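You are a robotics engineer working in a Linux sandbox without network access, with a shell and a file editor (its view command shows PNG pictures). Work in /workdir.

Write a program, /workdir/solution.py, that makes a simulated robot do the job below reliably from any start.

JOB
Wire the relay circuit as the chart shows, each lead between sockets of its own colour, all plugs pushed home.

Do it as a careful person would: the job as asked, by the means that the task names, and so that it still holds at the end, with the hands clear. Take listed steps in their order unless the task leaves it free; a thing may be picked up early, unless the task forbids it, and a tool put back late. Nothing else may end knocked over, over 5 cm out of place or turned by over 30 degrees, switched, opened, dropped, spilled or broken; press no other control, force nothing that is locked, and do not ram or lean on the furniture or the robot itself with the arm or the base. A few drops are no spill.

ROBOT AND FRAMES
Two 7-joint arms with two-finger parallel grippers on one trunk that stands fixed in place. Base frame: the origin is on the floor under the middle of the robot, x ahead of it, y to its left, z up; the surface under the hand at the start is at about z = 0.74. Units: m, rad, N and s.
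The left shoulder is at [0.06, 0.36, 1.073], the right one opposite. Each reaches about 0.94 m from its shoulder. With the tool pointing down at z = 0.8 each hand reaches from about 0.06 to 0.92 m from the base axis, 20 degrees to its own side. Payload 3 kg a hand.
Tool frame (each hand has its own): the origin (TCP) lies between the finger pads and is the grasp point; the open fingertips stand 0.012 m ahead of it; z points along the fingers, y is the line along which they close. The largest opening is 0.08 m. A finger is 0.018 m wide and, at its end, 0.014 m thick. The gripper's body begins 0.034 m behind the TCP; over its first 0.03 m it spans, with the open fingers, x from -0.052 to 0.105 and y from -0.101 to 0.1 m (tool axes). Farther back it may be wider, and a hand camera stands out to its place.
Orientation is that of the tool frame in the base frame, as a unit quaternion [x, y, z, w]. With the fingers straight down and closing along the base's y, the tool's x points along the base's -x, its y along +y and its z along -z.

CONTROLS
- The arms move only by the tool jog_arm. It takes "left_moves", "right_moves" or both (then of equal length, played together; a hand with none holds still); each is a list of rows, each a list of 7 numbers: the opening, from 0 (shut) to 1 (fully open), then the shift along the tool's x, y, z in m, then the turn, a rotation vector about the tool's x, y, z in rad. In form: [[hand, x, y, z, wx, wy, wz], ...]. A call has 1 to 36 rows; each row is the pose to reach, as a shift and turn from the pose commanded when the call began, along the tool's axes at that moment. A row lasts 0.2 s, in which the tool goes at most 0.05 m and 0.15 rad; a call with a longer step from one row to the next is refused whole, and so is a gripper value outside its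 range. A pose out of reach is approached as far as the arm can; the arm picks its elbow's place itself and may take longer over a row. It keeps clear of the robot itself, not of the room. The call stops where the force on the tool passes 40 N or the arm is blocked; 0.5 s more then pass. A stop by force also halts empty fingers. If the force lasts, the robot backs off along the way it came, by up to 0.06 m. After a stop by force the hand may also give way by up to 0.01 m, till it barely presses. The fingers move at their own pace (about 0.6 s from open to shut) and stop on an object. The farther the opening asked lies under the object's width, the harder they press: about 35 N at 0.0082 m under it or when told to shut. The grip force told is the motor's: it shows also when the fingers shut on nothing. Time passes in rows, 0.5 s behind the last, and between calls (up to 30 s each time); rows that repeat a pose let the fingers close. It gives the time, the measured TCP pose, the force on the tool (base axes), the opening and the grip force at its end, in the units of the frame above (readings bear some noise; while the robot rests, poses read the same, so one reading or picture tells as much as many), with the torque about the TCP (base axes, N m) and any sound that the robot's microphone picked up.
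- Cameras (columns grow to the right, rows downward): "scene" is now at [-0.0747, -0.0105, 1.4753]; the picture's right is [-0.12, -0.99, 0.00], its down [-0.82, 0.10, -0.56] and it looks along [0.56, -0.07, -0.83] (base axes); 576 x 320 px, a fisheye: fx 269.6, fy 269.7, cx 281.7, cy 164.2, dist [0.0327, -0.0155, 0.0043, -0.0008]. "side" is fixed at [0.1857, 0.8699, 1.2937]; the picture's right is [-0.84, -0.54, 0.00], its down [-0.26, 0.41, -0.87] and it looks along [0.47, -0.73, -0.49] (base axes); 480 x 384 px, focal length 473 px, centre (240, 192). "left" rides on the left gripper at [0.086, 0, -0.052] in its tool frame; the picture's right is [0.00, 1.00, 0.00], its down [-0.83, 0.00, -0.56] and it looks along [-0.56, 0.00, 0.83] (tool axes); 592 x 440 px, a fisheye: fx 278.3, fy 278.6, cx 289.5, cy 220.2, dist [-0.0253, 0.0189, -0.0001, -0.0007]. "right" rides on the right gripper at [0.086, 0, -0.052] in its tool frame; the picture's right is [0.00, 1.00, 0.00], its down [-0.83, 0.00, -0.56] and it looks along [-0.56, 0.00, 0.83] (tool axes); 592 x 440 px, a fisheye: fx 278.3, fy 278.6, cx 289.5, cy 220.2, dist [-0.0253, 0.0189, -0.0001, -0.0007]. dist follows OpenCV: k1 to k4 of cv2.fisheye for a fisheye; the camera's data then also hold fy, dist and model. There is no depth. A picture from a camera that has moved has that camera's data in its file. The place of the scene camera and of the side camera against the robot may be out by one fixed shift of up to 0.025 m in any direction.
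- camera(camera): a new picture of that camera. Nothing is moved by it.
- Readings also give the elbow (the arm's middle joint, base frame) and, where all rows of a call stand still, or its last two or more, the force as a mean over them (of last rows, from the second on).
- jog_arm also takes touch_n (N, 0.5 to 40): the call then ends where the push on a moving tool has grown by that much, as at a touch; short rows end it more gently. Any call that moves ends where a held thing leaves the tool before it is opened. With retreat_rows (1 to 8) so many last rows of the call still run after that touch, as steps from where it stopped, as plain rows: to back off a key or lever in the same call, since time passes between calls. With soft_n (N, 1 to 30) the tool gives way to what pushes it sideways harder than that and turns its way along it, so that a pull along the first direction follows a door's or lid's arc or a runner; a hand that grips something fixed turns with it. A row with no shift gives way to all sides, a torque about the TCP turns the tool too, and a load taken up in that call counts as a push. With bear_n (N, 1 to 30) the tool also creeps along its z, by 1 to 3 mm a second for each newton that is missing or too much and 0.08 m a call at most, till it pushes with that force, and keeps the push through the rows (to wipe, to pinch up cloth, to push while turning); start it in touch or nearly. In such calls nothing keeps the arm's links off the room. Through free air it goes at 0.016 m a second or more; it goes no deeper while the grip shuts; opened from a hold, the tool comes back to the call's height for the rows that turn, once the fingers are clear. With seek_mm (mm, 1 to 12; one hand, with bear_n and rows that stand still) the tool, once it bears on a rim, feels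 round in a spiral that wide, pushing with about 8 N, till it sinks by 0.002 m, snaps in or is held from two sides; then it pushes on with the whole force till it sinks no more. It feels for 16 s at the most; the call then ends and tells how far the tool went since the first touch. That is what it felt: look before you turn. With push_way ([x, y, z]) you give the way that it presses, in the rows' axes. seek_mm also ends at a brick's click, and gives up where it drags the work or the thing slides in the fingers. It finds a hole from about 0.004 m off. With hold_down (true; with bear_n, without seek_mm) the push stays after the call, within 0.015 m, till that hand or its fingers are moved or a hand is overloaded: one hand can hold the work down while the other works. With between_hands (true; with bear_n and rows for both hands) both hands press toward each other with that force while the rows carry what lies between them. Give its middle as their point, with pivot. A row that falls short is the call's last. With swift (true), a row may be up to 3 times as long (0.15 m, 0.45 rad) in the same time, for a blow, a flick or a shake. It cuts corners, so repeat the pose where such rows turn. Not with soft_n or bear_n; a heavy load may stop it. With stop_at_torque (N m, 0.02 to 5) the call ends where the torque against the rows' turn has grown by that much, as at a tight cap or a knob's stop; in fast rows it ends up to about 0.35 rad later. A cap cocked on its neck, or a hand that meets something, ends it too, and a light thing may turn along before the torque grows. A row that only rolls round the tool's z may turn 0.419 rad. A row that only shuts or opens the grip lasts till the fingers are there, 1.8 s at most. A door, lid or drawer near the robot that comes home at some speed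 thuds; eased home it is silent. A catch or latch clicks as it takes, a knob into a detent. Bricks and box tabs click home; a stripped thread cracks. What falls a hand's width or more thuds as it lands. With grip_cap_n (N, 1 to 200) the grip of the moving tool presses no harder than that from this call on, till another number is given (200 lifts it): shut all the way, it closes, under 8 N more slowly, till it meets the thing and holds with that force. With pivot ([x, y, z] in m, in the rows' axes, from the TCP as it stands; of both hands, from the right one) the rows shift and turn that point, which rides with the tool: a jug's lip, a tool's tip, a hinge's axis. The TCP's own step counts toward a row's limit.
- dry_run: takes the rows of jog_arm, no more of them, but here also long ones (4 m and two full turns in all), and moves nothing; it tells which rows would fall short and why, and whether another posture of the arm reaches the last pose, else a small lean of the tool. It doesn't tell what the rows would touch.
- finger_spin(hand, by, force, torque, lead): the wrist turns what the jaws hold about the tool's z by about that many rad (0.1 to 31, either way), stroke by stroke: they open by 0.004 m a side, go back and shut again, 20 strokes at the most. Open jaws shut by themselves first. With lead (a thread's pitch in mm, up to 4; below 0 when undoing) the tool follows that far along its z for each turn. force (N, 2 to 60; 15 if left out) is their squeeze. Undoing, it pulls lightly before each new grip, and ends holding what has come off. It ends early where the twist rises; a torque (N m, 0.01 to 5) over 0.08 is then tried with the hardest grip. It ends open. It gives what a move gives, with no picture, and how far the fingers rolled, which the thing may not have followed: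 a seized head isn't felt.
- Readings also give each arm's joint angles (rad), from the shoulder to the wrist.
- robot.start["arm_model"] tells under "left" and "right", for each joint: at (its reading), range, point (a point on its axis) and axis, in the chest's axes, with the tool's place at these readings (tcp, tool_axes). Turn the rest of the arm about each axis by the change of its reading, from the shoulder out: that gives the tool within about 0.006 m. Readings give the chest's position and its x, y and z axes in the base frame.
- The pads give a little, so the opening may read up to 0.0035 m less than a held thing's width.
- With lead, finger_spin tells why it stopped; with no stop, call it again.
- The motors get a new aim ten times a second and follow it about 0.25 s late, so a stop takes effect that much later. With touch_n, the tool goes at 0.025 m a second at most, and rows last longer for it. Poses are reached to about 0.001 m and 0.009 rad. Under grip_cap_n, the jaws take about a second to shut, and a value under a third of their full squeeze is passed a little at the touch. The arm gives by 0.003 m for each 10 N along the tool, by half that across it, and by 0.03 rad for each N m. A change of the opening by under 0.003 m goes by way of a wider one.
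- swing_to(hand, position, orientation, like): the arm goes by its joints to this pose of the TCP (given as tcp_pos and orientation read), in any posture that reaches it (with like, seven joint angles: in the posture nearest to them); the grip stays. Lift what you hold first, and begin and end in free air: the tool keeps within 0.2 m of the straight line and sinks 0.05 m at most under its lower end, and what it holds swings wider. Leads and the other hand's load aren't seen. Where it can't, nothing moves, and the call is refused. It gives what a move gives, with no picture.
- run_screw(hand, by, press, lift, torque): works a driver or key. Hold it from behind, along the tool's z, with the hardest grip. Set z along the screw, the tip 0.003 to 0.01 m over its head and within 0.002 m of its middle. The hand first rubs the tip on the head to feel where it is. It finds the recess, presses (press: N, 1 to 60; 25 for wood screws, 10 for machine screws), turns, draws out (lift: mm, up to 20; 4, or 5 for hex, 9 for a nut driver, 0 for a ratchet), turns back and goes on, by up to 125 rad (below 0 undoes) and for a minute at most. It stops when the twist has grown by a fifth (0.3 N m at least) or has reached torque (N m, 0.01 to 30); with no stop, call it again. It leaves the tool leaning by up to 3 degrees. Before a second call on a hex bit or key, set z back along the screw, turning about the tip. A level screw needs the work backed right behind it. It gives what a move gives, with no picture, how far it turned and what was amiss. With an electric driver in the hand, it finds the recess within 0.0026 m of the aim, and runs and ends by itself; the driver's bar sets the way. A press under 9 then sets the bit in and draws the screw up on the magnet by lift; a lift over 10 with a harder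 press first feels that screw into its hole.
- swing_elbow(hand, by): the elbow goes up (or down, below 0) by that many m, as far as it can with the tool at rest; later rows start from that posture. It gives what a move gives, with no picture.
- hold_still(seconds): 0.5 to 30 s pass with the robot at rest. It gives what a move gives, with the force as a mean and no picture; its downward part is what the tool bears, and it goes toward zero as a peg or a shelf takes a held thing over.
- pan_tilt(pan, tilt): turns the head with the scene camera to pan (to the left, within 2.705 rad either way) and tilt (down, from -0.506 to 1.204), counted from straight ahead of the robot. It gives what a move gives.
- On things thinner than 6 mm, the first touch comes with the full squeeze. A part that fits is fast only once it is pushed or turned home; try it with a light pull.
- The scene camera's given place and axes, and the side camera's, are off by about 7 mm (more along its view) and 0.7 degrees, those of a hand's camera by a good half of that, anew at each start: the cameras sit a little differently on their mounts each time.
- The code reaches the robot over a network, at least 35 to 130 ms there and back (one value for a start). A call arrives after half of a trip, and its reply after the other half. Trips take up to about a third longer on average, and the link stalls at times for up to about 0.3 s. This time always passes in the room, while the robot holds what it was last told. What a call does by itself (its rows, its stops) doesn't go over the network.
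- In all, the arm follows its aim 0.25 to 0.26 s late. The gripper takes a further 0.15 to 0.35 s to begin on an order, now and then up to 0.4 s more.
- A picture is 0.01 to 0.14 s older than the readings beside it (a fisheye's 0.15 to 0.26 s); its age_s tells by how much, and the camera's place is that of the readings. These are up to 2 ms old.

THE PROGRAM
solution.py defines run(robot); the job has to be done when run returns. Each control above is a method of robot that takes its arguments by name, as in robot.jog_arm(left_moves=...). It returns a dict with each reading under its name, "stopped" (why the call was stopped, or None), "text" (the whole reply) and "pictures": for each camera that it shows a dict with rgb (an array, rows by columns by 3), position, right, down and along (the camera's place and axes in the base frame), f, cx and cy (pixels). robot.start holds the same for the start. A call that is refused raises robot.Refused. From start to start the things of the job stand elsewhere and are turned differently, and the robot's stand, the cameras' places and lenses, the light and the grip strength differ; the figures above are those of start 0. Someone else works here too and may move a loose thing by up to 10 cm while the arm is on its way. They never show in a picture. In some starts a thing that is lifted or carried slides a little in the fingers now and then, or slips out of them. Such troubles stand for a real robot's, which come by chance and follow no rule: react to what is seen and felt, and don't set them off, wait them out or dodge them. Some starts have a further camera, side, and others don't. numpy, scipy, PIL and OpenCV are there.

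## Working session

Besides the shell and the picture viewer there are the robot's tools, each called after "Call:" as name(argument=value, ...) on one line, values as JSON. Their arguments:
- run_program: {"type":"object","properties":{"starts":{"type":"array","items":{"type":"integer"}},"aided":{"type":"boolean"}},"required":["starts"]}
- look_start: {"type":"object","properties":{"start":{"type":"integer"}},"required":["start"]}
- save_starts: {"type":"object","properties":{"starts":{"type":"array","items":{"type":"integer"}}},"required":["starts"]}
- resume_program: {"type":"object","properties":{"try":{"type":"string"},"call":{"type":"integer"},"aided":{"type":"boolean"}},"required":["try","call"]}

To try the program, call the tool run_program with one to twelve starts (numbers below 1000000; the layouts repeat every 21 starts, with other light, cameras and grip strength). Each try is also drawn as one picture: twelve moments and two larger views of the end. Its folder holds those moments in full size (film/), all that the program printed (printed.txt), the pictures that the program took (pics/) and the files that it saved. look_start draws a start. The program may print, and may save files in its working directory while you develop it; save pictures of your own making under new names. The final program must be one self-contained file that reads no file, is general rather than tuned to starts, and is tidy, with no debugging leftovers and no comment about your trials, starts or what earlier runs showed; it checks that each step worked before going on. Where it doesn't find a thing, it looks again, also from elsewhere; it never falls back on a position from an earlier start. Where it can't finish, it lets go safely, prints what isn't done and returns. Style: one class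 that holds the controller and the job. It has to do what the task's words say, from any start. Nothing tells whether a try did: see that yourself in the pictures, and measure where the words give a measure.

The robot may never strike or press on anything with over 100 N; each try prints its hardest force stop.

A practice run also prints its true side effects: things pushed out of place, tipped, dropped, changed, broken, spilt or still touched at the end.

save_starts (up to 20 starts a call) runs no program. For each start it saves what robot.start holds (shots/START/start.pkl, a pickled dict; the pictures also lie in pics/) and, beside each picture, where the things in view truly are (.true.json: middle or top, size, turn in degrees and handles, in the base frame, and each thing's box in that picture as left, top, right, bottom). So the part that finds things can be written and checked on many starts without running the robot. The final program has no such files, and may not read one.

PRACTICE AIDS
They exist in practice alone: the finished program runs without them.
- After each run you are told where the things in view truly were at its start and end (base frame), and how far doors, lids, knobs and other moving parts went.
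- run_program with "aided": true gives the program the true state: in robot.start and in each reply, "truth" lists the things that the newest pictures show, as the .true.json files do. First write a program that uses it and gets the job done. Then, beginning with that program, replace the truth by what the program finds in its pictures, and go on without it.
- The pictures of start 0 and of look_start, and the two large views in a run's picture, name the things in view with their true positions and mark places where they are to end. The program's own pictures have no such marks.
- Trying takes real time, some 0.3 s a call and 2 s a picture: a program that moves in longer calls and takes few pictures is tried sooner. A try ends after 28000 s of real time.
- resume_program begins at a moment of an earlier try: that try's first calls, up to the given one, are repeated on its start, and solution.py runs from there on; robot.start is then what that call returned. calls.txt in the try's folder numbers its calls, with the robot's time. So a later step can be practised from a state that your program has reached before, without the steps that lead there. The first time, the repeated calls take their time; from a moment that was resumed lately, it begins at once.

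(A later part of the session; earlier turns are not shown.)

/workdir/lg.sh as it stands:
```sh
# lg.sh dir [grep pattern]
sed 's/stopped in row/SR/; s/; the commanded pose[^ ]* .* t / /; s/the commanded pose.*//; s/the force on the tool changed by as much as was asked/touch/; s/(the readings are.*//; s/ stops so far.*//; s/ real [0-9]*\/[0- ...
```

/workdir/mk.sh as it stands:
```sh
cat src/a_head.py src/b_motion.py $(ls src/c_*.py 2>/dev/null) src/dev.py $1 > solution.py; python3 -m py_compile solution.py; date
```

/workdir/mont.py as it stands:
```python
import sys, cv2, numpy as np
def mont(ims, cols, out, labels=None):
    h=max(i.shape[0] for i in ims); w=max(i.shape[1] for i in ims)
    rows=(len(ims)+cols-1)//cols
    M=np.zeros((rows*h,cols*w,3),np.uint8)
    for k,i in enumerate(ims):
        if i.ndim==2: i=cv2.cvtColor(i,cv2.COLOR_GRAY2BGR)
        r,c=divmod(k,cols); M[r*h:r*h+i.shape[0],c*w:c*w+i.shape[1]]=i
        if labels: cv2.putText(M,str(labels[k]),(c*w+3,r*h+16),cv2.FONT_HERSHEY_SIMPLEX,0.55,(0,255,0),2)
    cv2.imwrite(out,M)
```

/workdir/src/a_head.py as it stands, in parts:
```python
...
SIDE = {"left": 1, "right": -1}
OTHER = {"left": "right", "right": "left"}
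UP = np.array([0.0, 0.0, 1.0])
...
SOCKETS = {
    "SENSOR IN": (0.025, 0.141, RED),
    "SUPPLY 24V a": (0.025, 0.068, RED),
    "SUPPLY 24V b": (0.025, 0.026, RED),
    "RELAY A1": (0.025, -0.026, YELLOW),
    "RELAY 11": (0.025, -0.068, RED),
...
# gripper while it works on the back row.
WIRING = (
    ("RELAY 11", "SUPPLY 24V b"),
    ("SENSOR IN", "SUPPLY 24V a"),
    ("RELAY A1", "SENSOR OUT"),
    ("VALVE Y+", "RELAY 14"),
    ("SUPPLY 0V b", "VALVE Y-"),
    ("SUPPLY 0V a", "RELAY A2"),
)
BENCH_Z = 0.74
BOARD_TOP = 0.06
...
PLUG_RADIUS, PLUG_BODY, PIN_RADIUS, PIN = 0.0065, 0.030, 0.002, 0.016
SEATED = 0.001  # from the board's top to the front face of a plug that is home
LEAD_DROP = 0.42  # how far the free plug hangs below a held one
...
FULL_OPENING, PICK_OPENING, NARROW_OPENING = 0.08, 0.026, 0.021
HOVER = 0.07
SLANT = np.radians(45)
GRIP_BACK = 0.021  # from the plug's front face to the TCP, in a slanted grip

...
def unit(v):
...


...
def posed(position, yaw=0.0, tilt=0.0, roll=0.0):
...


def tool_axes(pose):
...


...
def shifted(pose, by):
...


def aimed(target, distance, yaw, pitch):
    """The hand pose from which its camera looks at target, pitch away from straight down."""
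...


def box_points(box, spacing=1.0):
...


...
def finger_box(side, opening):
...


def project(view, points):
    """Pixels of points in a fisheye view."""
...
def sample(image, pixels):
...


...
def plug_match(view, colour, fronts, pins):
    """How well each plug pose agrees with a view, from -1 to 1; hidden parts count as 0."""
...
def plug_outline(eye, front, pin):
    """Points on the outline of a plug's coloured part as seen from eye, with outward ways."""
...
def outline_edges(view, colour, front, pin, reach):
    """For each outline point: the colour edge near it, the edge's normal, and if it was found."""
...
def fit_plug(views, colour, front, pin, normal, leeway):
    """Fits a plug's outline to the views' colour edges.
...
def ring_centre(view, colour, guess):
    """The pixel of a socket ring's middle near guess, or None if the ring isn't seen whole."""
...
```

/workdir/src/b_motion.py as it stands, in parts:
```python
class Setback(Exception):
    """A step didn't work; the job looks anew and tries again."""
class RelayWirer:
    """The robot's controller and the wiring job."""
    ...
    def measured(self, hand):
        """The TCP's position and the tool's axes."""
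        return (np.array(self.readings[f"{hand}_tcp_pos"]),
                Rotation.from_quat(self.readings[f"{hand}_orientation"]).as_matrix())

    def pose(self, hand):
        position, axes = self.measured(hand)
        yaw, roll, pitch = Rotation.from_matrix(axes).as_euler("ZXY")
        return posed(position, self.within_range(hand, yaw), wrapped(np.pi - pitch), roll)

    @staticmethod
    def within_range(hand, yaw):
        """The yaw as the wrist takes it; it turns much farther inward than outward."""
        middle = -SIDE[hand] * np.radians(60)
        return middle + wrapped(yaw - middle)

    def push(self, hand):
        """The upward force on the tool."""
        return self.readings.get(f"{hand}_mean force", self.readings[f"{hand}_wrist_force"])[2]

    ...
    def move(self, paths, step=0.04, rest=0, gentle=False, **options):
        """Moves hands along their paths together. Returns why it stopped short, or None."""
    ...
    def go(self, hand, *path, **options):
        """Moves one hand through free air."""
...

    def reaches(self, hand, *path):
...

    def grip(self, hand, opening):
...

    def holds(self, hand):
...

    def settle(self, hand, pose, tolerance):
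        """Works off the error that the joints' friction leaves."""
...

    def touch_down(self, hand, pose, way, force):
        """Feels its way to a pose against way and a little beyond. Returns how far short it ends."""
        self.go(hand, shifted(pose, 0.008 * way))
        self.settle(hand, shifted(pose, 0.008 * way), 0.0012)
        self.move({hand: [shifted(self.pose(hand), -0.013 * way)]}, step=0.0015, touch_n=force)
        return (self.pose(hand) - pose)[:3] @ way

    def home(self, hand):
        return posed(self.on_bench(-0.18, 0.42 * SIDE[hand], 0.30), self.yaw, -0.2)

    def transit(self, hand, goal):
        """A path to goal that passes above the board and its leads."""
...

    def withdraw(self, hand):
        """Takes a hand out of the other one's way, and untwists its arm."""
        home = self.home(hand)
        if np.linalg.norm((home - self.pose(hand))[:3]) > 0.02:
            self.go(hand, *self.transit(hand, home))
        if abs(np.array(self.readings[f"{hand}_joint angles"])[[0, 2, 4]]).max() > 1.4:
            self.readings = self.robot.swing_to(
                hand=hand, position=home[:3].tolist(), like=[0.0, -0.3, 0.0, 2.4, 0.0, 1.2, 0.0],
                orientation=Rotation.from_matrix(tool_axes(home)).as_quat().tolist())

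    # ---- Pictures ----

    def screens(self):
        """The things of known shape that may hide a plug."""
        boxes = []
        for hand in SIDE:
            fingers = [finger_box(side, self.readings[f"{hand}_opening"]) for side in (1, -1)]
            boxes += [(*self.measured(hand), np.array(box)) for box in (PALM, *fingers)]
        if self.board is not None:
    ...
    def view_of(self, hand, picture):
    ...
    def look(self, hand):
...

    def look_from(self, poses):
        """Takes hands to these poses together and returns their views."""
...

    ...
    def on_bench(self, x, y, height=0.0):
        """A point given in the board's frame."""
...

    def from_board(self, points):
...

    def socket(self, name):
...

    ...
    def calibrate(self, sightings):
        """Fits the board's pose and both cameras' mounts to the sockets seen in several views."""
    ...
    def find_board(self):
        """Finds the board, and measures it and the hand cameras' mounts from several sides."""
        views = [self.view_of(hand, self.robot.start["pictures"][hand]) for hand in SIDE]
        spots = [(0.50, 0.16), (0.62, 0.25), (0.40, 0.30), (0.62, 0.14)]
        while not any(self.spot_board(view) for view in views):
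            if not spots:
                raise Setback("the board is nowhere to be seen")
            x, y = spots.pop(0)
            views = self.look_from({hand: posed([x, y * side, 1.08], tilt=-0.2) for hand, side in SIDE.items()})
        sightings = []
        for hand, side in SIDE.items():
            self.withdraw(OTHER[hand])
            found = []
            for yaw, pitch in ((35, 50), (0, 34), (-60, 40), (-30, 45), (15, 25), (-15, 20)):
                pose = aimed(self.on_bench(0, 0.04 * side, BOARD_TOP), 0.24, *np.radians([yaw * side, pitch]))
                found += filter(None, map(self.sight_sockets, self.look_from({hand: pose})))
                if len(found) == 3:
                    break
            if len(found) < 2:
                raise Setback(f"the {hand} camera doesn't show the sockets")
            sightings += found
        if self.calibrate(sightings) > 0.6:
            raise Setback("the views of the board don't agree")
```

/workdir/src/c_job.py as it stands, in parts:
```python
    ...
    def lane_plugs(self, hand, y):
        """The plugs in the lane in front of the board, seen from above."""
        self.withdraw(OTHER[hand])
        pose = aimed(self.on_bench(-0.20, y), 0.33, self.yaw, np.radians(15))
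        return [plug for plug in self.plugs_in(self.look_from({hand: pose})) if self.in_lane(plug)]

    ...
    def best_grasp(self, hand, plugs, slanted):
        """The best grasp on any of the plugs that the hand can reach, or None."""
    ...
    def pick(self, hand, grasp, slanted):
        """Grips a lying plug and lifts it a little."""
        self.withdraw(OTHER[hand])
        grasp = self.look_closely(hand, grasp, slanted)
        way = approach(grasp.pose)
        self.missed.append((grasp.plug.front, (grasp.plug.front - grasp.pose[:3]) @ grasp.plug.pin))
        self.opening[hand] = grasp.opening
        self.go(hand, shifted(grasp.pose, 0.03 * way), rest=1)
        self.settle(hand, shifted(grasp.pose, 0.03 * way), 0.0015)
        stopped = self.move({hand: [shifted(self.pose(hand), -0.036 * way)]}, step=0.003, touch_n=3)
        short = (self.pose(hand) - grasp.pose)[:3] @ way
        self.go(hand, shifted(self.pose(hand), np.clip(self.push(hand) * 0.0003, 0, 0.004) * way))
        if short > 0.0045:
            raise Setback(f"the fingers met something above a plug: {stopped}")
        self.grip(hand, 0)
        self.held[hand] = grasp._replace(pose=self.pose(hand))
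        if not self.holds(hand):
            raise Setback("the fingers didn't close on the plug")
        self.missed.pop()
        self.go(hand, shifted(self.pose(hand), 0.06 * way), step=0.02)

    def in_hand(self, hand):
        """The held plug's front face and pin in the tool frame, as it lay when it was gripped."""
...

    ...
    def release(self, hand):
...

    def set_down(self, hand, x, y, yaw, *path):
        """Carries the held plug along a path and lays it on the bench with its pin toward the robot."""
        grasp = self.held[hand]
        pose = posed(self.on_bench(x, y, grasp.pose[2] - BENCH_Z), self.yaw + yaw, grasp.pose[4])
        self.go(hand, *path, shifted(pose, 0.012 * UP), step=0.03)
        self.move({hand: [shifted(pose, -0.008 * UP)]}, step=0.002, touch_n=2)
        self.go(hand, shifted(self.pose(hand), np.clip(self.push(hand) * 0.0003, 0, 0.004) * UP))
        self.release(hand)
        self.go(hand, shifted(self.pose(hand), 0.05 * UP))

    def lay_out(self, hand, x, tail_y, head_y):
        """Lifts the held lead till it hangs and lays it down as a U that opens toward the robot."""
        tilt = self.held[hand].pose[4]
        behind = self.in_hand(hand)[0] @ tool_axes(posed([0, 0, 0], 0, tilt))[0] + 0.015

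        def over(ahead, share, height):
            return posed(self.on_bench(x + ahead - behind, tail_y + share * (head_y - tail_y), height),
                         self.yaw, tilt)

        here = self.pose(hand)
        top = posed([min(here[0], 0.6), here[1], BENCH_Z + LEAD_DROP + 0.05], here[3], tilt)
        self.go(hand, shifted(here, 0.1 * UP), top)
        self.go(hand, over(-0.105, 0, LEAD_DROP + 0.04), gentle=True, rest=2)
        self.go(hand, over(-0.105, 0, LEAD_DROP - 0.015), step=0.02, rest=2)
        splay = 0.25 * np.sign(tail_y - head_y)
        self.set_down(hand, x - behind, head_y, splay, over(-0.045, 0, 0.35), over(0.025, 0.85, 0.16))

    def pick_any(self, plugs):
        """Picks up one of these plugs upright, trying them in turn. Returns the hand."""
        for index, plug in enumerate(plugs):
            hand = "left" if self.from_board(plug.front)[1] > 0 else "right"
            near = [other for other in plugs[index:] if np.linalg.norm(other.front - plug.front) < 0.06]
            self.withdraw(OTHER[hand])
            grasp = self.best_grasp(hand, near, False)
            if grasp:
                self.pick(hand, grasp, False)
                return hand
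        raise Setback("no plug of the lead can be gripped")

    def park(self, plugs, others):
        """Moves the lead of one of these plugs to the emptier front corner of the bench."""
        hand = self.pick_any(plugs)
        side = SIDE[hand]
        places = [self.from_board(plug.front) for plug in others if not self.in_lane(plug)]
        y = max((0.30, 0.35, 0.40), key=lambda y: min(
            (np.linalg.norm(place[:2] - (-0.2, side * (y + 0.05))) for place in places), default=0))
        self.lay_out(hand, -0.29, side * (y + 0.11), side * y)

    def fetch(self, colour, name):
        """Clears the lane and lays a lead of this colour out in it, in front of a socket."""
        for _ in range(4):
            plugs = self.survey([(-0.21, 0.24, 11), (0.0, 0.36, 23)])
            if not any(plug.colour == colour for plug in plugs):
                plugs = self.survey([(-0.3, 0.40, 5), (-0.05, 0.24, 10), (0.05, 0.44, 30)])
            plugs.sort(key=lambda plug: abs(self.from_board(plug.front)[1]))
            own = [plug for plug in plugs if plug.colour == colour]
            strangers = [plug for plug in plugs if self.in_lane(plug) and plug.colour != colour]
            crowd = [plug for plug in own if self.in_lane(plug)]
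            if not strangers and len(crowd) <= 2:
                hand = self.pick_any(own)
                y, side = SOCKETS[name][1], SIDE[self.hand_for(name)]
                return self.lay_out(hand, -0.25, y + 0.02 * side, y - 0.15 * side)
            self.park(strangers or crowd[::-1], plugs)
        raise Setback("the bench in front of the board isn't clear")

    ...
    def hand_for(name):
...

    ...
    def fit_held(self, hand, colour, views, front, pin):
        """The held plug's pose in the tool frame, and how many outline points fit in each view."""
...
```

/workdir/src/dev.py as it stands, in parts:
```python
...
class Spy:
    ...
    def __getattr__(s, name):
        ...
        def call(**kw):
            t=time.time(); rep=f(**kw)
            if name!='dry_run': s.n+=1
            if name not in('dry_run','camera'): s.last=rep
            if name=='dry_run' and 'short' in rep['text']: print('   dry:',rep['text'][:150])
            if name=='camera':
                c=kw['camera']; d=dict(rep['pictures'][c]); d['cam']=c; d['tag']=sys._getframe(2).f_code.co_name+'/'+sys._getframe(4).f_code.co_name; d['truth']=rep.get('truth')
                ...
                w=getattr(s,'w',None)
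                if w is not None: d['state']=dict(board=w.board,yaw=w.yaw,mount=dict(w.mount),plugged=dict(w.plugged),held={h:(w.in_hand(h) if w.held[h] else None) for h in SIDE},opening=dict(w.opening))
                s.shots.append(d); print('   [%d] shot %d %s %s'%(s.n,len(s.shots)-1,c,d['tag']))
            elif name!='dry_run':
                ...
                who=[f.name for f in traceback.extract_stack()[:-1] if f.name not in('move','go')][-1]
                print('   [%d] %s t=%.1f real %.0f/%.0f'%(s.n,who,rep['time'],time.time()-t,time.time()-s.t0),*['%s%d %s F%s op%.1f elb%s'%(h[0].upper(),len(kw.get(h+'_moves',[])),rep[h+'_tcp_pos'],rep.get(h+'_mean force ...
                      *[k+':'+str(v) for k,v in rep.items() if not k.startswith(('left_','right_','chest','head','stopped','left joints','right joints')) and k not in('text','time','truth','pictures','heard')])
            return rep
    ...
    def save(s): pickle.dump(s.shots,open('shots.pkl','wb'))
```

```bash
cd /workdir && cat > ih.py <<'E'
exec(open('off.py').read())
import types
src=open('src/b_motion.py').read()+open('src/c_job.py').read()
exec(src)
def wirer(sh):
    w=RelayWirer(types.SimpleNamespace(start=sh['rep'])); st=sh['state']
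    w.board,w.yaw,w.mount,w.plugged=st['board'],st['yaw'],st['mount'],st['plugged']; return w
def view(sh):
    v=wirer(sh).view_of(sh['cam'],sh); v['rgb']=sh['rgb']; return v
def overlay(v,colour,front,pin,size=260,span=0.045):
    c=project(v,front-0.012*pin); half=span/np.linalg.norm(front-v['eye'])*278*0.8; sc=size/2/half
    M=np.array([[sc,0,size/2-c[0]*sc],[0,sc,size/2-c[1]*sc]])
    im=cv2.warpAffine(np.ascontiguousarray(v['rgb'][:,:,::-1]),M,(size,size),flags=cv2.INTER_CUBIC)
    im=np.clip((im/255.)**0.7*255,0,255).astype(np.uint8)
    f=lambda p:tuple(np.round(M@np.r_[p,1]).astype(int))
    pts,_=plug_outline(v['eye'],front,pin); e,n,found=outline_edges(v,colour,front,pin,0.0015)
    for p,q,ok in zip(project(v,pts),e,found):
        cv2.circle(im,f(p),1,(0,255,0) if ok else (255,0,255),-1)
    cv2.circle(im,f(project(v,front+0.016*pin)),2,(255,255,0),-1)
    return cv2.rotate(im,cv2.ROTATE_180)
def held_truth(sh,hand):
    p=np.array(sh['rep'][hand+'_tcp_pos'])
    T=[t for t in (sh['truth'] or []) if 'plug' in t['name'] and np.linalg.norm(t['centre']-p)<0.04]
    return T[0] if T else None
if __name__=='__main__':
  ims=[];lab=[]
  for d in sys.argv[1:]:
    S=pickle.load(open(d+'/shots.pkl','rb'))
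    for i,sh in enumerate(S):
        if sh['tag'].startswith('measure_grip'):
            hand=sh['cam']; w=wirer(sh); vs=[view(S[i-1]),view(sh)]; f0,p0=sh['state']['held'][hand]
            T=held_truth(sh,hand) or held_truth(S[i-1],hand)
            pos,R=w.measured(hand)
            col=int(np.argmax([sample(m.astype(float),project(vs[1],pos+R@(f0-np.array([[.002],[.005],[.03],[.033]])*p0))).sum() for m in vs[1]['masks']]))
            f,p,n=w.fit_held(hand,col,vs,f0,p0)
            print(d,i,'prior',f0*1000,'fit',np.round(f*1000,1),'ang %.1f'%np.degrees(np.arctan2(p[0],p[2])),n,'| err',np.round((pos+R@(f-0.012*p)-T['centre'])*1000,1) if T else None,'tilt',T and T['tilt'],'fit tilt %.1f'%np.degrees(np.arccos(-(R@p)[2])))
            ims+=[overlay(v,col,pos+R@f,R@p) for v in vs]; lab+=[f'{d[-2:]} {i}','']
  mont(ims,6,'v/a.png',lab)
E
python3 ih.py runs/009_start0 runs/009_start13 runs/009_start9
```

```text
Traceback (most recent call last):
  File "/workdir/ih.py", line 34, in <module>
    col=int(np.argmax([sample(m.astype(float),project(vs[1],pos+R@(f0-np.array([[.002],[.005],[.03],[.033]])*p0))).sum() for m in vs[1]['masks']]))
                                                                ~^^~~~~~~~~~~~~~~~~~~~~~~~~~~~~~~~~~~~~~~~~~~~~~
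ValueError: matmul: Input operand 1 has a mismatch in its core dimension 0, with gufunc signature (n?,k),(k,m?)->(n?,m?) (size 4 is different from 3)
```

View /workdir/v/a.png

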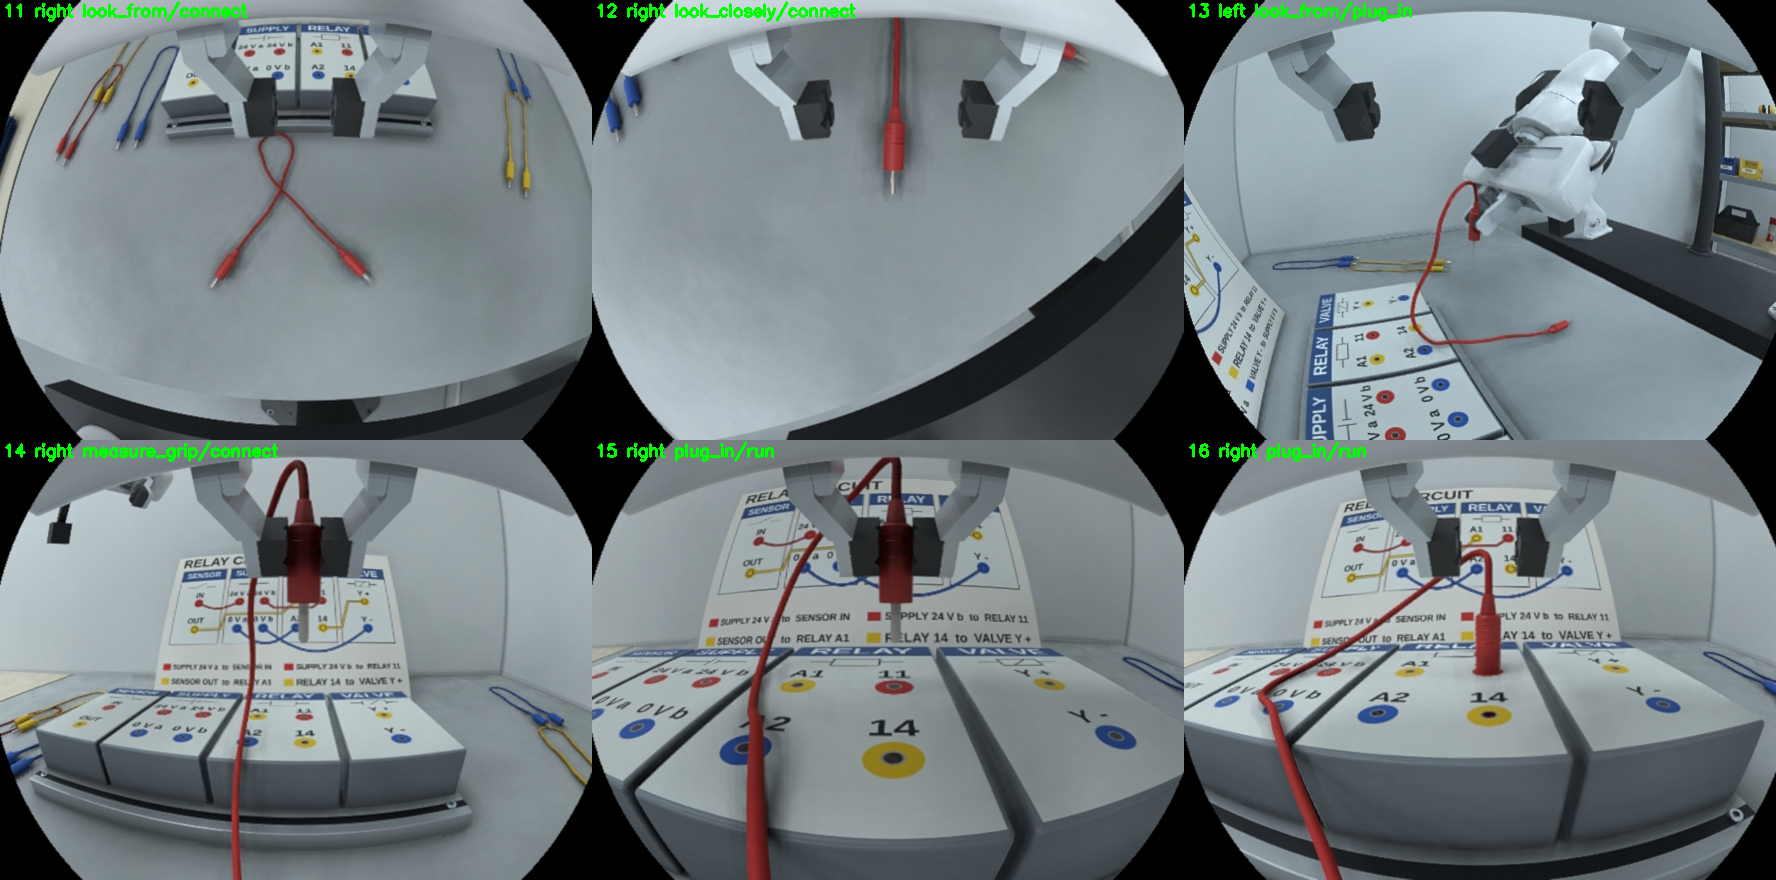

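```bash
cd /workdir && sed -i 's/pos+R@(f0-np.array(\[\[.002\],\[.005\],\[.03\],\[.033\]\])\*p0)/pos+(f0-np.array([[.002],[.005],[.03],[.033]])*p0)@R.T/' ih.py && python3 ih.py runs/009_start0 runs/009_start13 runs/009_start9
```

```text
runs/009_start0 14 prior [ 8.8421 -0.     23.0626] fit [ 8.2  1.6 22.9] ang 39.1 [27, 16] | err [1.8 0.8 0.6] tilt 5 fit tilt 5.9
runs/009_start13 14 prior [ 8.0123 -0.     22.5945] fit [10.2  0.5 23.5] ang 39.4 [27, 13] | err [ 0.9  0.6 -1. ] tilt 4 fit tilt 5.7
runs/009_start9 19 prior [ 6.8472  0.     22.3246] fit [ 7.8  1.9 20.6] ang 45.1 [28, 19] | err [ 1.3  1.5 -0.2] tilt 1 fit tilt 0.1
```

View /workdir/v/a.png

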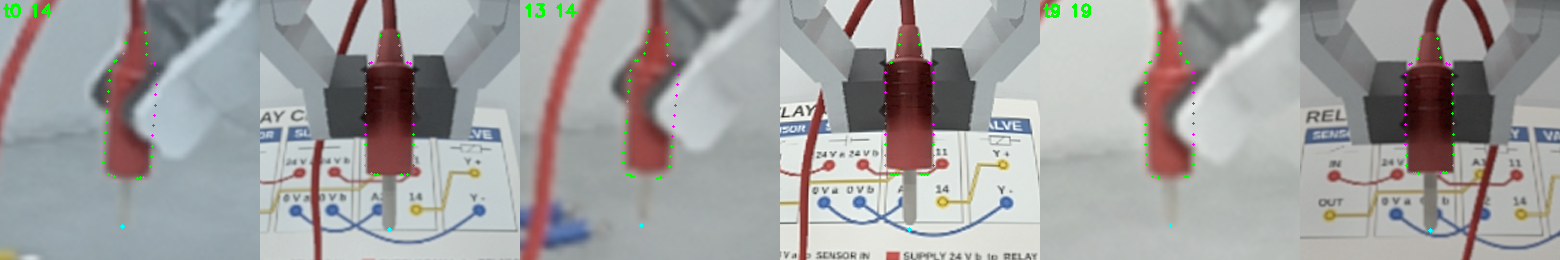

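```bash
cd /workdir && cat > t5.py <<'E'
__name__='x'
exec(open('ih.py').read())
for d in sys.argv[1:]:
    S=pickle.load(open(d+'/shots.pkl','rb'))
    i=[k for k,sh in enumerate(S) if sh['tag'].startswith('measure_grip')][0]
    def sights(idx):
        w=wirer(S[i]); out=[]
        for k in idx:
            v=w.view_of(S[k]['cam'],S[k]); seen=[(j,ring_centre(v,SOCKETS[n][2],w.socket(n))) for j,n in enumerate(SOCKETS)]
            seen=[s for s in seen if s[1] is not None]
            if seen: out.append((v,*map(np.array,zip(*seen))))
        return out
    w=wirer(S[i]); print(d,w.board,w.yaw)
    for k in list(range(10))+[i-1,i]:
        for v,which,px in sights([k]): print('  ',k,S[k]['cam'],len(which),np.round((px-project(v,np.array([w.socket(list(SOCKETS)[j]) for j in which]))).mean(0),2),end='')
    print()
    for idx in(range(6),range(10),list(range(6))+[i-1,i],range(i+1)):
        w=wirer(S[i]); r=w.calibrate(sights(idx)); hand=S[i]['cam']; f0,p0=S[i]['state']['held'][hand]
        vs=[w.view_of(S[k]['cam'],S[k]) for k in(i-1,i)]; f,p,n=w.fit_held(hand,0,vs,f0,p0); pos,R=w.measured(hand); T=held_truth(S[i],hand) or held_truth(S[i-1],hand)
        print(len(idx),'%.2f'%r,np.round(w.board*1000,1),'%.4f'%w.yaw,np.round(np.r_[w.mount['left'],w.mount['right']]*1000,1),'y %.1f'%(f[1]*1000),'err',np.round((pos+R@(f-0.012*p)-T['centre'])*1000,1))
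E
python3 t5.py runs/009_start0 runs/009_start13 runs/009_start9
```

```text
runs/009_start0 [0.6465 0.0703 0.7397] -0.0062183602413555215
   0 left 11 [ 0.06 -0.08]   1 left 12 [-0.1  -0.02]   2 left 9 [0.13 0.12]   3 right 11 [-0.09 -0.08]   4 right 12 [0.1  0.04]   5 right 9 [-0.01  0.05]   7 right 2 [-1.08  0.67]   8 left 4 [-0.69 -1.27]   9 right 3 [-1.05  1.22]   13 left 6 [2.03 0.32]   14 right 4 [1.35 0.87]
6 0.09 [646.5  70.2 739.5] -0.0063 [-1.4  0.2  2.4  3.8 -9.1 10.4  1.8 -0.9  0.8 -9.4 -0.9  6.6] y 1.6 err [1.7 0.8 0.4]
10 0.11 [646.5  70.2 739.5] -0.0006 [-2.2 -0.5  2.4  1.4 -5.7  5.8  0.6 -0.2  0.8 -7.   3.6  2.4] y 0.8 err [1.5 0.1 0.6]
8 0.16 [646.6  70.1 739.8] 0.0021 [-2.3 -0.9  2.6 -1.  -5.9  2.9  0.6  0.1  0.5 -7.2  3.   0.2] y 0.8 err [1.3 0.1 0.9]
15 0.13 [646.6  70.1 739.8] 0.0009 [-2.3 -0.6  2.6  0.4 -6.1  4.4  0.3 -0.1  0.6 -7.5  4.   1.4] y 0.6 err [ 1.2 -0.1  0.8]
runs/009_start13 [ 0.6464 -0.0298  0.74  ] 0.003398604492946177
   0 left 11 [-0.04 -0.08]   1 left 12 [ 0.02 -0.16]   2 left 10 [0.02 0.28]   3 right 11 [-0.11 -0.1 ]   4 right 12 [ 0.27 -0.  ]   5 right 9 [-0.21  0.13]   6 left 1 [0.5  0.38]   7 right 1 [ 0.36 -0.5 ]   8 left 5 [0.34 0.6 ]   9 right 1 [ 0.26 -0.66]   13 left 7 [-0.67  0.1 ]   14 right 6 [-0.32 -0.14]
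6 0.11 [646.4 -29.8 740. ] 0.0035 [ 3.8  2.3  1.1 -3.7 10.7 -1.3  0.3  1.1  1.8 -5.3  4.   0.4] y 0.5 err [ 0.9  0.6 -1. ]
10 0.08 [646.4 -29.8 740. ] 0.0009 [ 4.2  2.6  1.1 -2.6  8.9  0.8  0.7  0.7  1.9 -6.5  2.7  2.5] y 0.7 err [ 0.9  0.8 -1.1]
8 0.11 [646.4 -29.8 740.2] 0.0007 [ 3.8  2.9  0.7 -2.1 10.5  1.4  0.7  1.   1.7 -5.7  2.5  2.8] y 0.7 err [ 1.   0.8 -0.9]
15 0.11 [646.4 -29.8 740.1] 0.0008 [ 4.   2.9  0.7 -1.9  9.7  1.2  0.6  0.9  1.8 -6.   3.1  2.6] y 0.6 err [ 1.   0.7 -1. ]
runs/009_start9 [ 0.6461 -0.0794  0.7398] -0.008642355163700337
   0 left 11 [0.03 0.01]   1 left 11 [-0.07 -0.02]   2 left 8 [0.1  0.04]   3 right 10 [-0.05 -0.11]   4 right 12 [-0.01  0.1 ]   5 right 9 [0.09 0.01]   7 right 2 [-1.28  0.4 ]   8 left 3 [-1.06 -1.94]   9 right 3 [-1.17  1.23]   18 left 8 [1.62 0.45]   19 right 4 [0.51 0.45]
6 0.06 [646.1 -79.5 739.7] -0.0086 [ 3.2 -1.9  3.9  1.1 -2.4  6.6 -0.2 -0.4 -7.7 -2.2  0.7  6.3] y 1.9 err [ 1.3  1.5 -0.3]
10 0.11 [646.1 -79.5 739.7] -0.0015 [ 2.1 -2.8  3.9 -2.   2.1  0.8 -1.7 -0.1 -7.7 -1.4  6.2  1.6] y 1.0 err [ 1.3  0.6 -0.2]
8 0.14 [646.1 -79.6 739.8] -0.0017 [ 2.4 -2.9  4.  -2.9  0.3  0.3 -1.2  0.2 -7.8 -0.5  4.   1.1] y 1.2 err [1.1 0.9 0.1]
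20 0.14 [646.1 -79.6 739.7] -0.0007 [ 1.9 -2.8  4.1 -2.1  2.1 -0.1 -1.4 -0.5 -7.7 -3.   4.7  1.3] y 1.1 err [ 1.1  0.7 -0.3]
```

```bash
cd /workdir && cat > sv.py <<'E'
import sys,pickle,re
from mont import *
# sv.py cols scale dir:selector ...   selector = python list of indices or regex on tag
cols=int(sys.argv[1]); sc=float(sys.argv[2]); ims=[];lab=[]
for a in sys.argv[3:]:
    d,sel=a.split(':'); S=pickle.load(open('runs/'+d+'/shots.pkl','rb'))
    idx=eval(sel) if sel[0] in '[r' and not sel.startswith('re') else [i for i,s in enumerate(S) if re.search(sel,s['tag'])]
    for i in idx:
        s=S[i]; im=np.ascontiguousarray(s['rgb'][:,:,::-1])
        if s['cam'] in('left','right'): im=cv2.rotate(im,cv2.ROTATE_180)
        ims.append(cv2.resize(im,None,fx=sc,fy=sc,interpolation=cv2.INTER_AREA if sc<1 else cv2.INTER_CUBIC)); lab.append(f"s{d.split('start')[1]} {i} {s['cam'][0]} {s['tag'][:18]}")
mont(ims,cols,'v/a.png',lab)
E
python3 sv.py 4 0.7 "009_start13:[10,11,16,17]" "009_start9:[10,11,15,16,20,21,22,23]"
```

```text
(no output)
```

View /workdir/v/a.png

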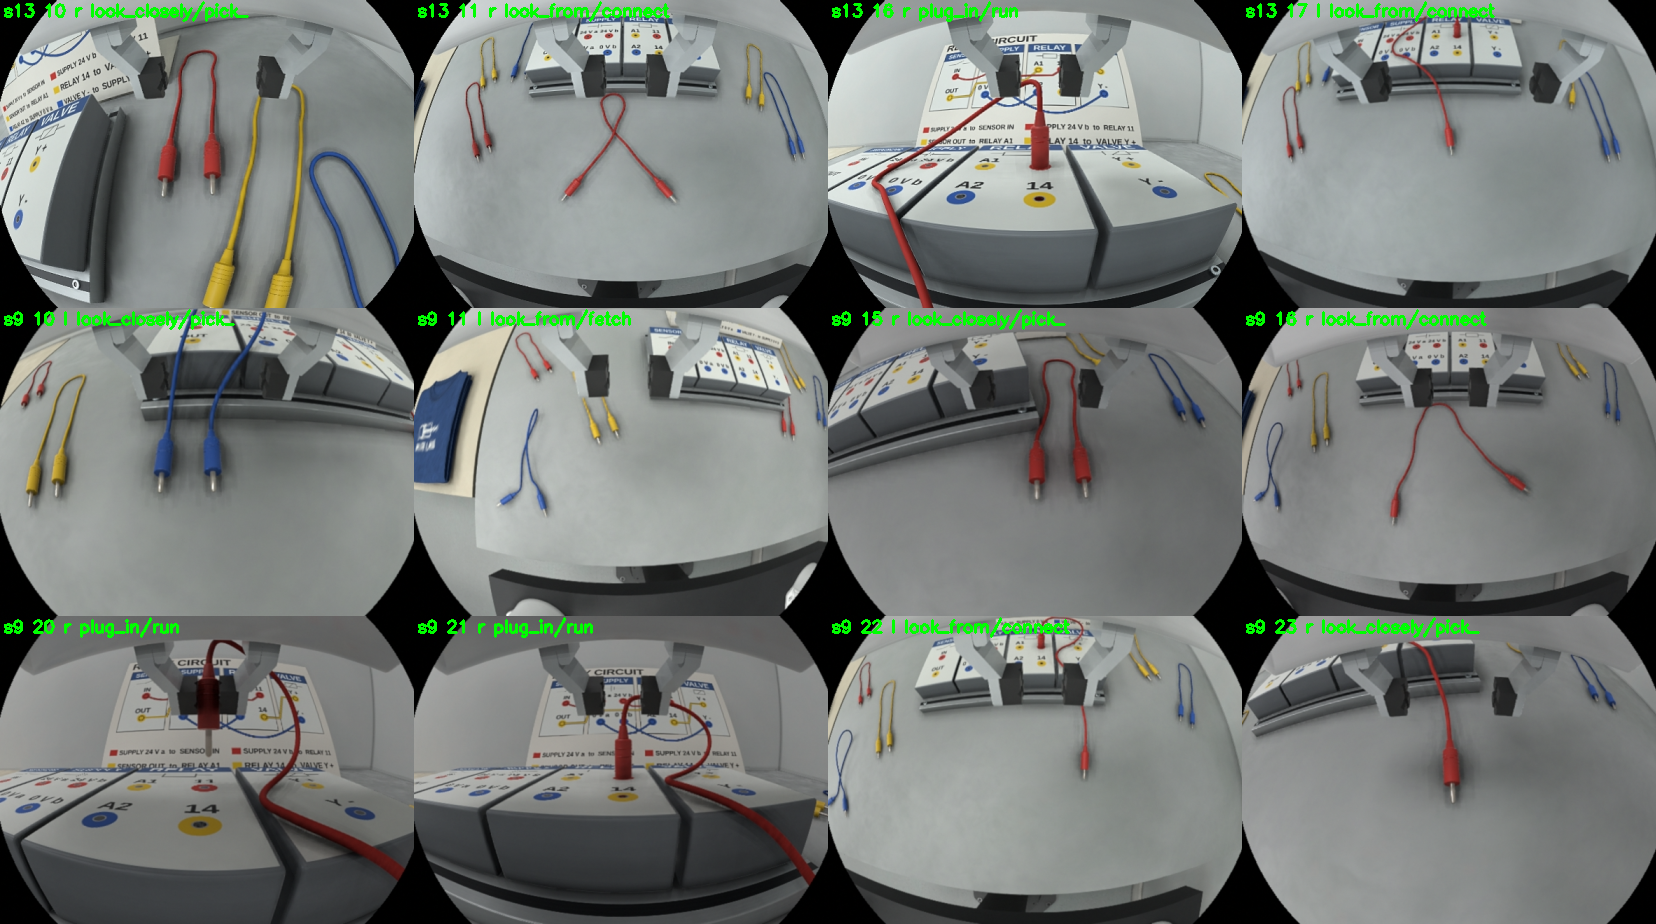

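```bash
cd /workdir && python3 - <<'E'
import re
s=open('src/a_head.py').read()
a=s.index('WIRING = ('); b=s.index('BENCH_Z =')
s=s[:a]+'''WIRING = (
    ("RELAY 11", "SUPPLY 24V b"),
    ("SUPPLY 24V a", "SENSOR IN"),
    ("RELAY A1", "SENSOR OUT"),
    ("VALVE Y+", "RELAY 14"),
    ("VALVE Y-", "SUPPLY 0V b"),
    ("RELAY A2", "SUPPLY 0V a"),
)
'''+s[b:]
s=s.replace("HOVER = 0.07\n","HOVER = 0.07\nPOSTURE = [0.0, -0.1, 0.0, 2.3, 0.0, 1.1, 0.0]  # joint angles with the elbow above the shoulder\n")
open('src/a_head.py','w').write(s)

s=open('src/b_motion.py').read()
a=s.index('    def touch_down'); b=s.index('    def home')
s=s[:a]+'''    def touch_down(self, hand, way, distance):
        """Goes against way by about this distance, slowly at the end, till it touches."""
        here = self.pose(hand)
        depths = np.arange(max(distance - 0.004, 0.001), distance + 0.008, 0.0012)
        self.move({hand: [shifted(here, -depth * way) for depth in depths]}, step=0.005, touch_n=2.5)

'''+s[b:]
a=s.index('    def withdraw'); b=s.index('    # ---- Pictures')
s=s[:a]+'''    def swing(self, hand, pose):
        """Takes an empty hand to a pose in free air, untwisting the arm if need be."""
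        if abs(np.array(self.readings[f"{hand}_joint angles"])[[0, 2, 4]]).max() > 1.0:
            self.go(hand, shifted(self.pose(hand), max(0, BENCH_Z + 0.26 - self.pose(hand)[2]) * UP))
            try:
                self.readings = self.robot.swing_to(
                    hand=hand, position=pose[:3].tolist(), like=POSTURE,
                    orientation=Rotation.from_matrix(tool_axes(pose)).as_quat().tolist())
            except self.robot.Refused:
                pass
        if np.linalg.norm((pose - self.pose(hand))[:3]) > 0.02:
            self.go(hand, *self.transit(hand, pose))

    def withdraw(self, hand):
        """Takes a hand out of the other one's way."""
        self.swing(hand, self.home(hand))

'''+s[b:]
s=s.replace('''            for yaw, pitch in ((35, 50), (0, 34), (-60, 40), (-30, 45), (15, 25), (-15, 20)):
                pose = aimed(self.on_bench(0, 0.04 * side, BOARD_TOP), 0.24, *np.radians([yaw * side, pitch]))
                found += filter(None, map(self.sight_sockets, self.look_from({hand: pose})))
                if len(found) == 3:
                    break
''','''            for y, yaw, pitch in ((0.04, 35, 50), (-0.06, 0, 34), (0.04, -60, 40), (0.20, -5, 30),
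                                  (0.0, -30, 45), (0.08, 15, 25)):
                pose = aimed(self.on_bench(0, y * side, BOARD_TOP), 0.24, *np.radians([yaw * side, pitch]))
                found += filter(None, map(self.sight_sockets, self.look_from({hand: pose})))
                if len(found) == 4:
                    break
''')
open('src/b_motion.py','w').write(s)

s=open('src/c_job.py').read()
s=s.replace('''        pose = aimed(self.on_bench(-0.20, y), 0.33, self.yaw, np.radians(15))
        return''','''        pose = aimed(self.on_bench(-0.20, y), 0.35, self.yaw, np.radians(15))
        self.swing(hand, pose)
        return''')
s=s.replace('''        stopped = self.move({hand: [shifted(self.pose(hand), -0.036 * way)]}, step=0.003, touch_n=3)
        short = (self.pose(hand) - grasp.pose)[:3] @ way
        self.go(hand, shifted(self.pose(hand), np.clip(self.push(hand) * 0.0003, 0, 0.004) * way))
        if short > 0.0045:
            raise Setback(f"the fingers met something above a plug: {stopped}")
''','''        self.touch_down(hand, way, (self.pose(hand) - grasp.pose)[:3] @ way)
        if (self.pose(hand) - grasp.pose)[:3] @ way > 0.0045:
            raise Setback("the fingers met something above the bench")
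''')
s=s.replace("self.go(hand, shifted(grasp.pose, 0.03 * way), rest=1)\n        self.settle(hand, shifted(grasp.pose, 0.03 * way), 0.0015)","self.go(hand, shifted(grasp.pose, 0.025 * way), rest=1)\n        self.settle(hand, shifted(grasp.pose, 0.025 * way), 0.0015)")
s=s.replace('''        self.go(hand, *path, shifted(pose, 0.012 * UP), step=0.03)
        self.move({hand: [shifted(pose, -0.008 * UP)]}, step=0.002, touch_n=2)
        self.go(hand, shifted(self.pose(hand), np.clip(self.push(hand) * 0.0003, 0, 0.004) * UP))
''','''        self.go(hand, *path, shifted(pose, 0.02 * UP), step=0.03)
        self.touch_down(hand, UP, self.pose(hand)[2] - pose[2])
''')
s=s.replace('''        top = posed([min(here[0], 0.6), here[1], BENCH_Z + LEAD_DROP + 0.05], here[3], tilt)
''','''        top = posed([min(here[0], 0.6 + 0.2 * here[4]), here[1], BENCH_Z + LEAD_DROP + 0.05], *here[3:5])
''')
s=s.replace('''hand = "left" if self.from_board(plug.front)[1] > 0 else "right"''','''hand = "left" if plug.front[1] > 0 else "right"''')
s=s.replace('''        side = SIDE[hand]
        places''','''        side = np.sign(self.from_board(self.pose(hand)[:3])[1])
        places''')
a=s.index('    @staticmethod\n    def hand_for'); 
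s=s[:a]+'''    def hand_for(self, name):
        """The hand that wires the lead which starts at this socket."""
        return "left" if self.socket(name)[1] > 0.03 else "right"

    def station(self, name):
        return posed(self.on_bench(-0.11, SOCKETS[name][1], 0.18), self.yaw, SLANT)

    def measure_grip(self, hand, name):
        """Turns the held plug pin down in front of a socket and measures it with both cameras."""
        helper, colour, station = OTHER[hand], SOCKETS[name][2], self.station(name)
        here = self.pose(hand)
        self.go(hand, posed(np.r_[here[:2], BENCH_Z + 0.12], here[3], -SLANT / 2), station, step=0.03)
        front, pin = self.in_hand(hand)
        for angle in (115, 100, 125):
            pose = aimed(station[:3], 0.30, self.yaw + SIDE[hand] * np.radians(angle), np.radians(76))
            if not self.reaches(helper, pose):
                continue
            views = self.look_from({helper: pose}) + [self.look(hand)]
            if not self.holds(hand):
                raise Setback(f"a plug slipped out of the {hand} hand")
            front, pin, fitted = self.fit_held(hand, colour, views, front, pin)
            print("FIT", front, np.degrees(np.arctan2(pin[0], pin[2])), fitted)
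            if fitted[0] >= 14 and fitted[1] >= 8:
                self.withdraw(helper)
                return front, pin
        raise Setback("the held plug can't be made out")

    def fit_held(self, hand, colour, views, front, pin):
        """The held plug's pose in the tool frame, and how many outline points fit in each view."""
        position, axes = self.measured(hand)
        middle, aside = front - PLUG_BODY / 2 * pin, np.cross([0, 1, 0], pin)
        grid = np.array(list(itertools.product(np.arange(-12, 13, 2.0), np.arange(-8, 9, 2.0), np.arange(-24, 25, 6.0))))
        pins = unit(pin + np.tan(np.radians(grid[:, 2:])) * aside)
        fronts = middle + 0.001 * grid[:, :2] @ [pin, aside] + PLUG_BODY / 2 * pins
        scores = sum(plug_match(view, colour, position + fronts @ axes.T, pins @ axes.T) for view in views)
        best = np.argmax(scores - 0.001 * np.linalg.norm(grid * (1, 1, 0.3), axis=1))
        front, pin, fitted = fit_plug(views, colour, position + axes @ fronts[best], axes @ pins[best], axes[:, 1],
                                      np.array([0.004, 0.004, 0.001, 0.15, 0.03]))
        return (front - position) @ axes * (1, 0, 1), unit(pin @ axes * (1, 0, 1)), fitted

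    def seated_pose(self, hand, name):
        """The pose in which the hand holds its plug upright and home in a socket."""
        front, pin = self.measure_grip(hand, name)
        lean = np.arctan2(pin[0], pin[2])
        pose = posed(self.socket(name) + (SEATED - PIN) * UP, self.yaw, np.clip(lean, *np.radians([30, 52])))
        pose = shifted(pose, -tool_axes(pose) @ (front + PIN * pin))
        fingertips = pose[2] + (box_points(finger_box(1, 0)) @ tool_axes(pose).T)[:, 2].min()
        if abs(lean - pose[4]) > np.radians(4) or front @ pin > 0.031 or fingertips < self.socket(name)[2] + 0.002:
            raise Setback("the plug sits badly in the fingers")
        return pose

    def push_home(self, hand, seated):
        """Feels for the hole and pushes the plug in. Tells if it snapped home."""
        start = shifted(seated, (PIN + 0.002) * UP)
        self.go(hand, start)
        self.settle(hand, start, 0.0006)
        self.move({hand: [self.pose(hand)]}, rest=2, bear_n=15, seek_mm=4,
                  push_way=(-UP @ self.measured(hand)[1]).tolist())
        for _ in range(3):
            left = self.pose(hand)[2] - seated[2]
            print("DEPTH", left, self.push(hand), (self.pose(hand) - seated)[:2])
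            if self.readings.get("heard") or left > PIN - 0.005 or self.push(hand) > 25:
                break
            self.move({hand: [shifted(self.pose(hand), -0.006 * UP)]}, step=0.0015, rest=2)
        return bool(self.readings.get("heard")) and self.pose(hand)[2] - seated[2] < 0.004

    def plug_in(self, hand, name, loop_behind):
        """Sets the held plug on a socket, pushes it home and lets go."""
        seated = self.seated_pose(hand, name)
        if loop_behind:
            y = SOCKETS[name][1]
            self.go(hand, *(posed(self.on_bench(x, y, height), *seated[3:5])
                            for x, height in ((-0.04, 0.31), (0.11, 0.31), (0.11, 0.18), (SOCKETS[name][0], 0.18))),
                    step=0.03)
        else:
            self.go(hand, shifted(seated, 0.065 * UP), step=0.03)
        self.go(hand, shifted(seated, (PIN + 0.02) * UP), rest=2)
        self.look(hand)
        if not self.push_home(hand, seated):
            raise Setback(f"the plug didn't go home in {name}")
        self.plugged[name] = self.pose(hand), self.held[hand]
        self.release(hand)
        back = -0.05 * tool_axes(seated)[:, 2]
        self.go(hand, shifted(self.pose(hand), back), step=0.02, rest=2)
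        self.look(hand)
        self.go(hand, shifted(self.pose(hand), back + 0.1 * UP))

    def unplug(self, hand, name):
        """Draws a plug out of its socket and lays its lead out again."""
        pose, grasp = self.plugged[name]
        back = -0.05 * tool_axes(pose)[:, 2]
        self.withdraw(OTHER[hand])
        self.opening[hand] = PICK_OPENING
        self.go(hand, *self.transit(hand, shifted(pose, 2 * back)), shifted(pose, back))
        self.go(hand, pose, step=0.01)
        self.settle(hand, pose, 0.001)
        self.grip(hand, 0)
        self.held[hand] = grasp
        del self.plugged[name]
        self.go(hand, shifted(self.pose(hand), (PIN + 0.01) * UP), step=0.003)
        self.stage(hand, name)

    # ---- The job ----

    def connect(self, first, second):
        """Joins two sockets with a lead of their colour."""
        hand, (x, y, colour) = self.hand_for(first), SOCKETS[first]
        if first not in self.plugged:
            self.stage(self.fetch(colour), first)
            plugs = self.lane_plugs(hand, y - 0.06 * SIDE[hand])
            if [plug.colour for plug in plugs] != [colour, colour]:
                raise Setback("the lead doesn't lie alone in front of the board")
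            grasp = self.best_grasp(hand, [min(plugs, key=lambda plug: SIDE[hand] * plug.front[1])], True)
            if grasp is None:
                raise Setback("the lead doesn't lie as it should")
            self.pick(hand, grasp, True)
            self.plug_in(hand, first, False)
        for _ in range(3):
            plugs = [plug for plug in self.lane_plugs(hand, y) if plug.colour == colour]
            if len(plugs) != 1:
                break
            grasp = self.best_grasp(hand, plugs, True)
            if grasp:
                self.pick(hand, grasp, True)
                return self.plug_in(hand, second, x > 0)
            grasp = self.best_grasp(hand, plugs, False)
            if grasp is None:
                break
            self.pick(hand, grasp, False)
            self.set_down(hand, x - 0.26, y, 0)
        self.unplug(hand, first)
        raise Setback("the lead's free plug couldn't be had")

    def recover(self, name):
        """Empties the hands, laying a held plug down in front of a socket, and raises them."""
        for hand in SIDE:
            if self.held[hand] and self.holds(hand):
                here = self.pose(hand)
                above = shifted(here, max(0.03, BENCH_Z + 0.16 - here[2]) * UP)
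                self.withdraw(OTHER[hand])
                self.go(hand, above, step=0.01)
                x, y = SOCKETS[name][0] - 0.26, SOCKETS[name][1]
                self.set_down(hand, x, y, 0, posed(self.on_bench(x, y, 0.14), self.yaw, min(here[4], 0)))
            elif self.opening[hand] == 0:
                self.release(hand)
        for hand in SIDE:
            self.withdraw(hand)

    def wire(self):
        """Does the whole job. Returns the connections that are missing."""
        self.find_board()
        for first, second in WIRING:
            for _ in range(8):
                try:
                    self.connect(first, second)
                    break
                except Setback as setback:
                    print(f"{first} to {second}: {setback}")
                    self.recover(first)
            else:
                return
            print("CONNECTED", first, second)
            hand = self.hand_for(first)
            self.swing(hand, aimed(self.on_bench(0, 0, BOARD_TOP), 0.3, self.yaw, np.radians(50)))
            self.look(hand)
        for hand in SIDE:
            self.withdraw(hand)
'''
s=s.replace('''    def fetch(self, colour, name):
        """Clears the lane and lays a lead of this colour out in it, in front of a socket."""''','''    def stage(self, hand, name):
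        """Lays the held lead out in front of a socket."""
        y, side = SOCKETS[name][1], SIDE[self.hand_for(name)]
        self.lay_out(hand, -0.26, y + 0.02 * side, y - 0.14 * side)

    def fetch(self, colour):
        """Clears the lane and picks up a lead of this colour. Returns the hand that has it."""''')
s=s.replace('''                hand = self.pick_any(own)
                y, side = SOCKETS[name][1], SIDE[self.hand_for(name)]
                return self.lay_out(hand, -0.25, y + 0.02 * side, y - 0.15 * side)
''','''                return self.pick_any(own)
''')
open('src/c_job.py','w').write(s)
s=open('src/dev.py').read()
s=s.replace("plugged=dict(w.plugged)","plugged={k:None for k in w.plugged}")
s=s.replace("np.round(rep[h+'_elbow'],2).tolist())","np.round(rep[h+'_elbow'][1],2))+' q'+str(np.round(rep[h+'_joint angles'],1)[[0,1,2,4,5]].tolist())")
open('src/dev.py','w').write(s)
E
cat > e8.py <<'E'
def run(robot):
    import builtins
    log=open('log.txt','w'); real=builtins.print
    def both(*a,**k):
        real(*a,**k,file=log); log.flush()
        if a and not str(a[0]).startswith(('   ','FIT','DEPTH','CONN')): real(*[str(x)[:700] for x in a])
    globals()['print']=both
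    robot=Spy(robot); w=RelayWirer(robot); robot.w=w
    try:
        w.wire()
    except Exception:
        print(traceback.format_exc()[-600:])
    print('plugged',len(w.plugged),'real %.0f'%(time.time()-robot.t0))
    robot.save()
E
sed -i 's#\$1/printed.txt#$1/log.txt#' lg.sh; sh mk.sh e8.py
```

```text
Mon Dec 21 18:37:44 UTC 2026
```

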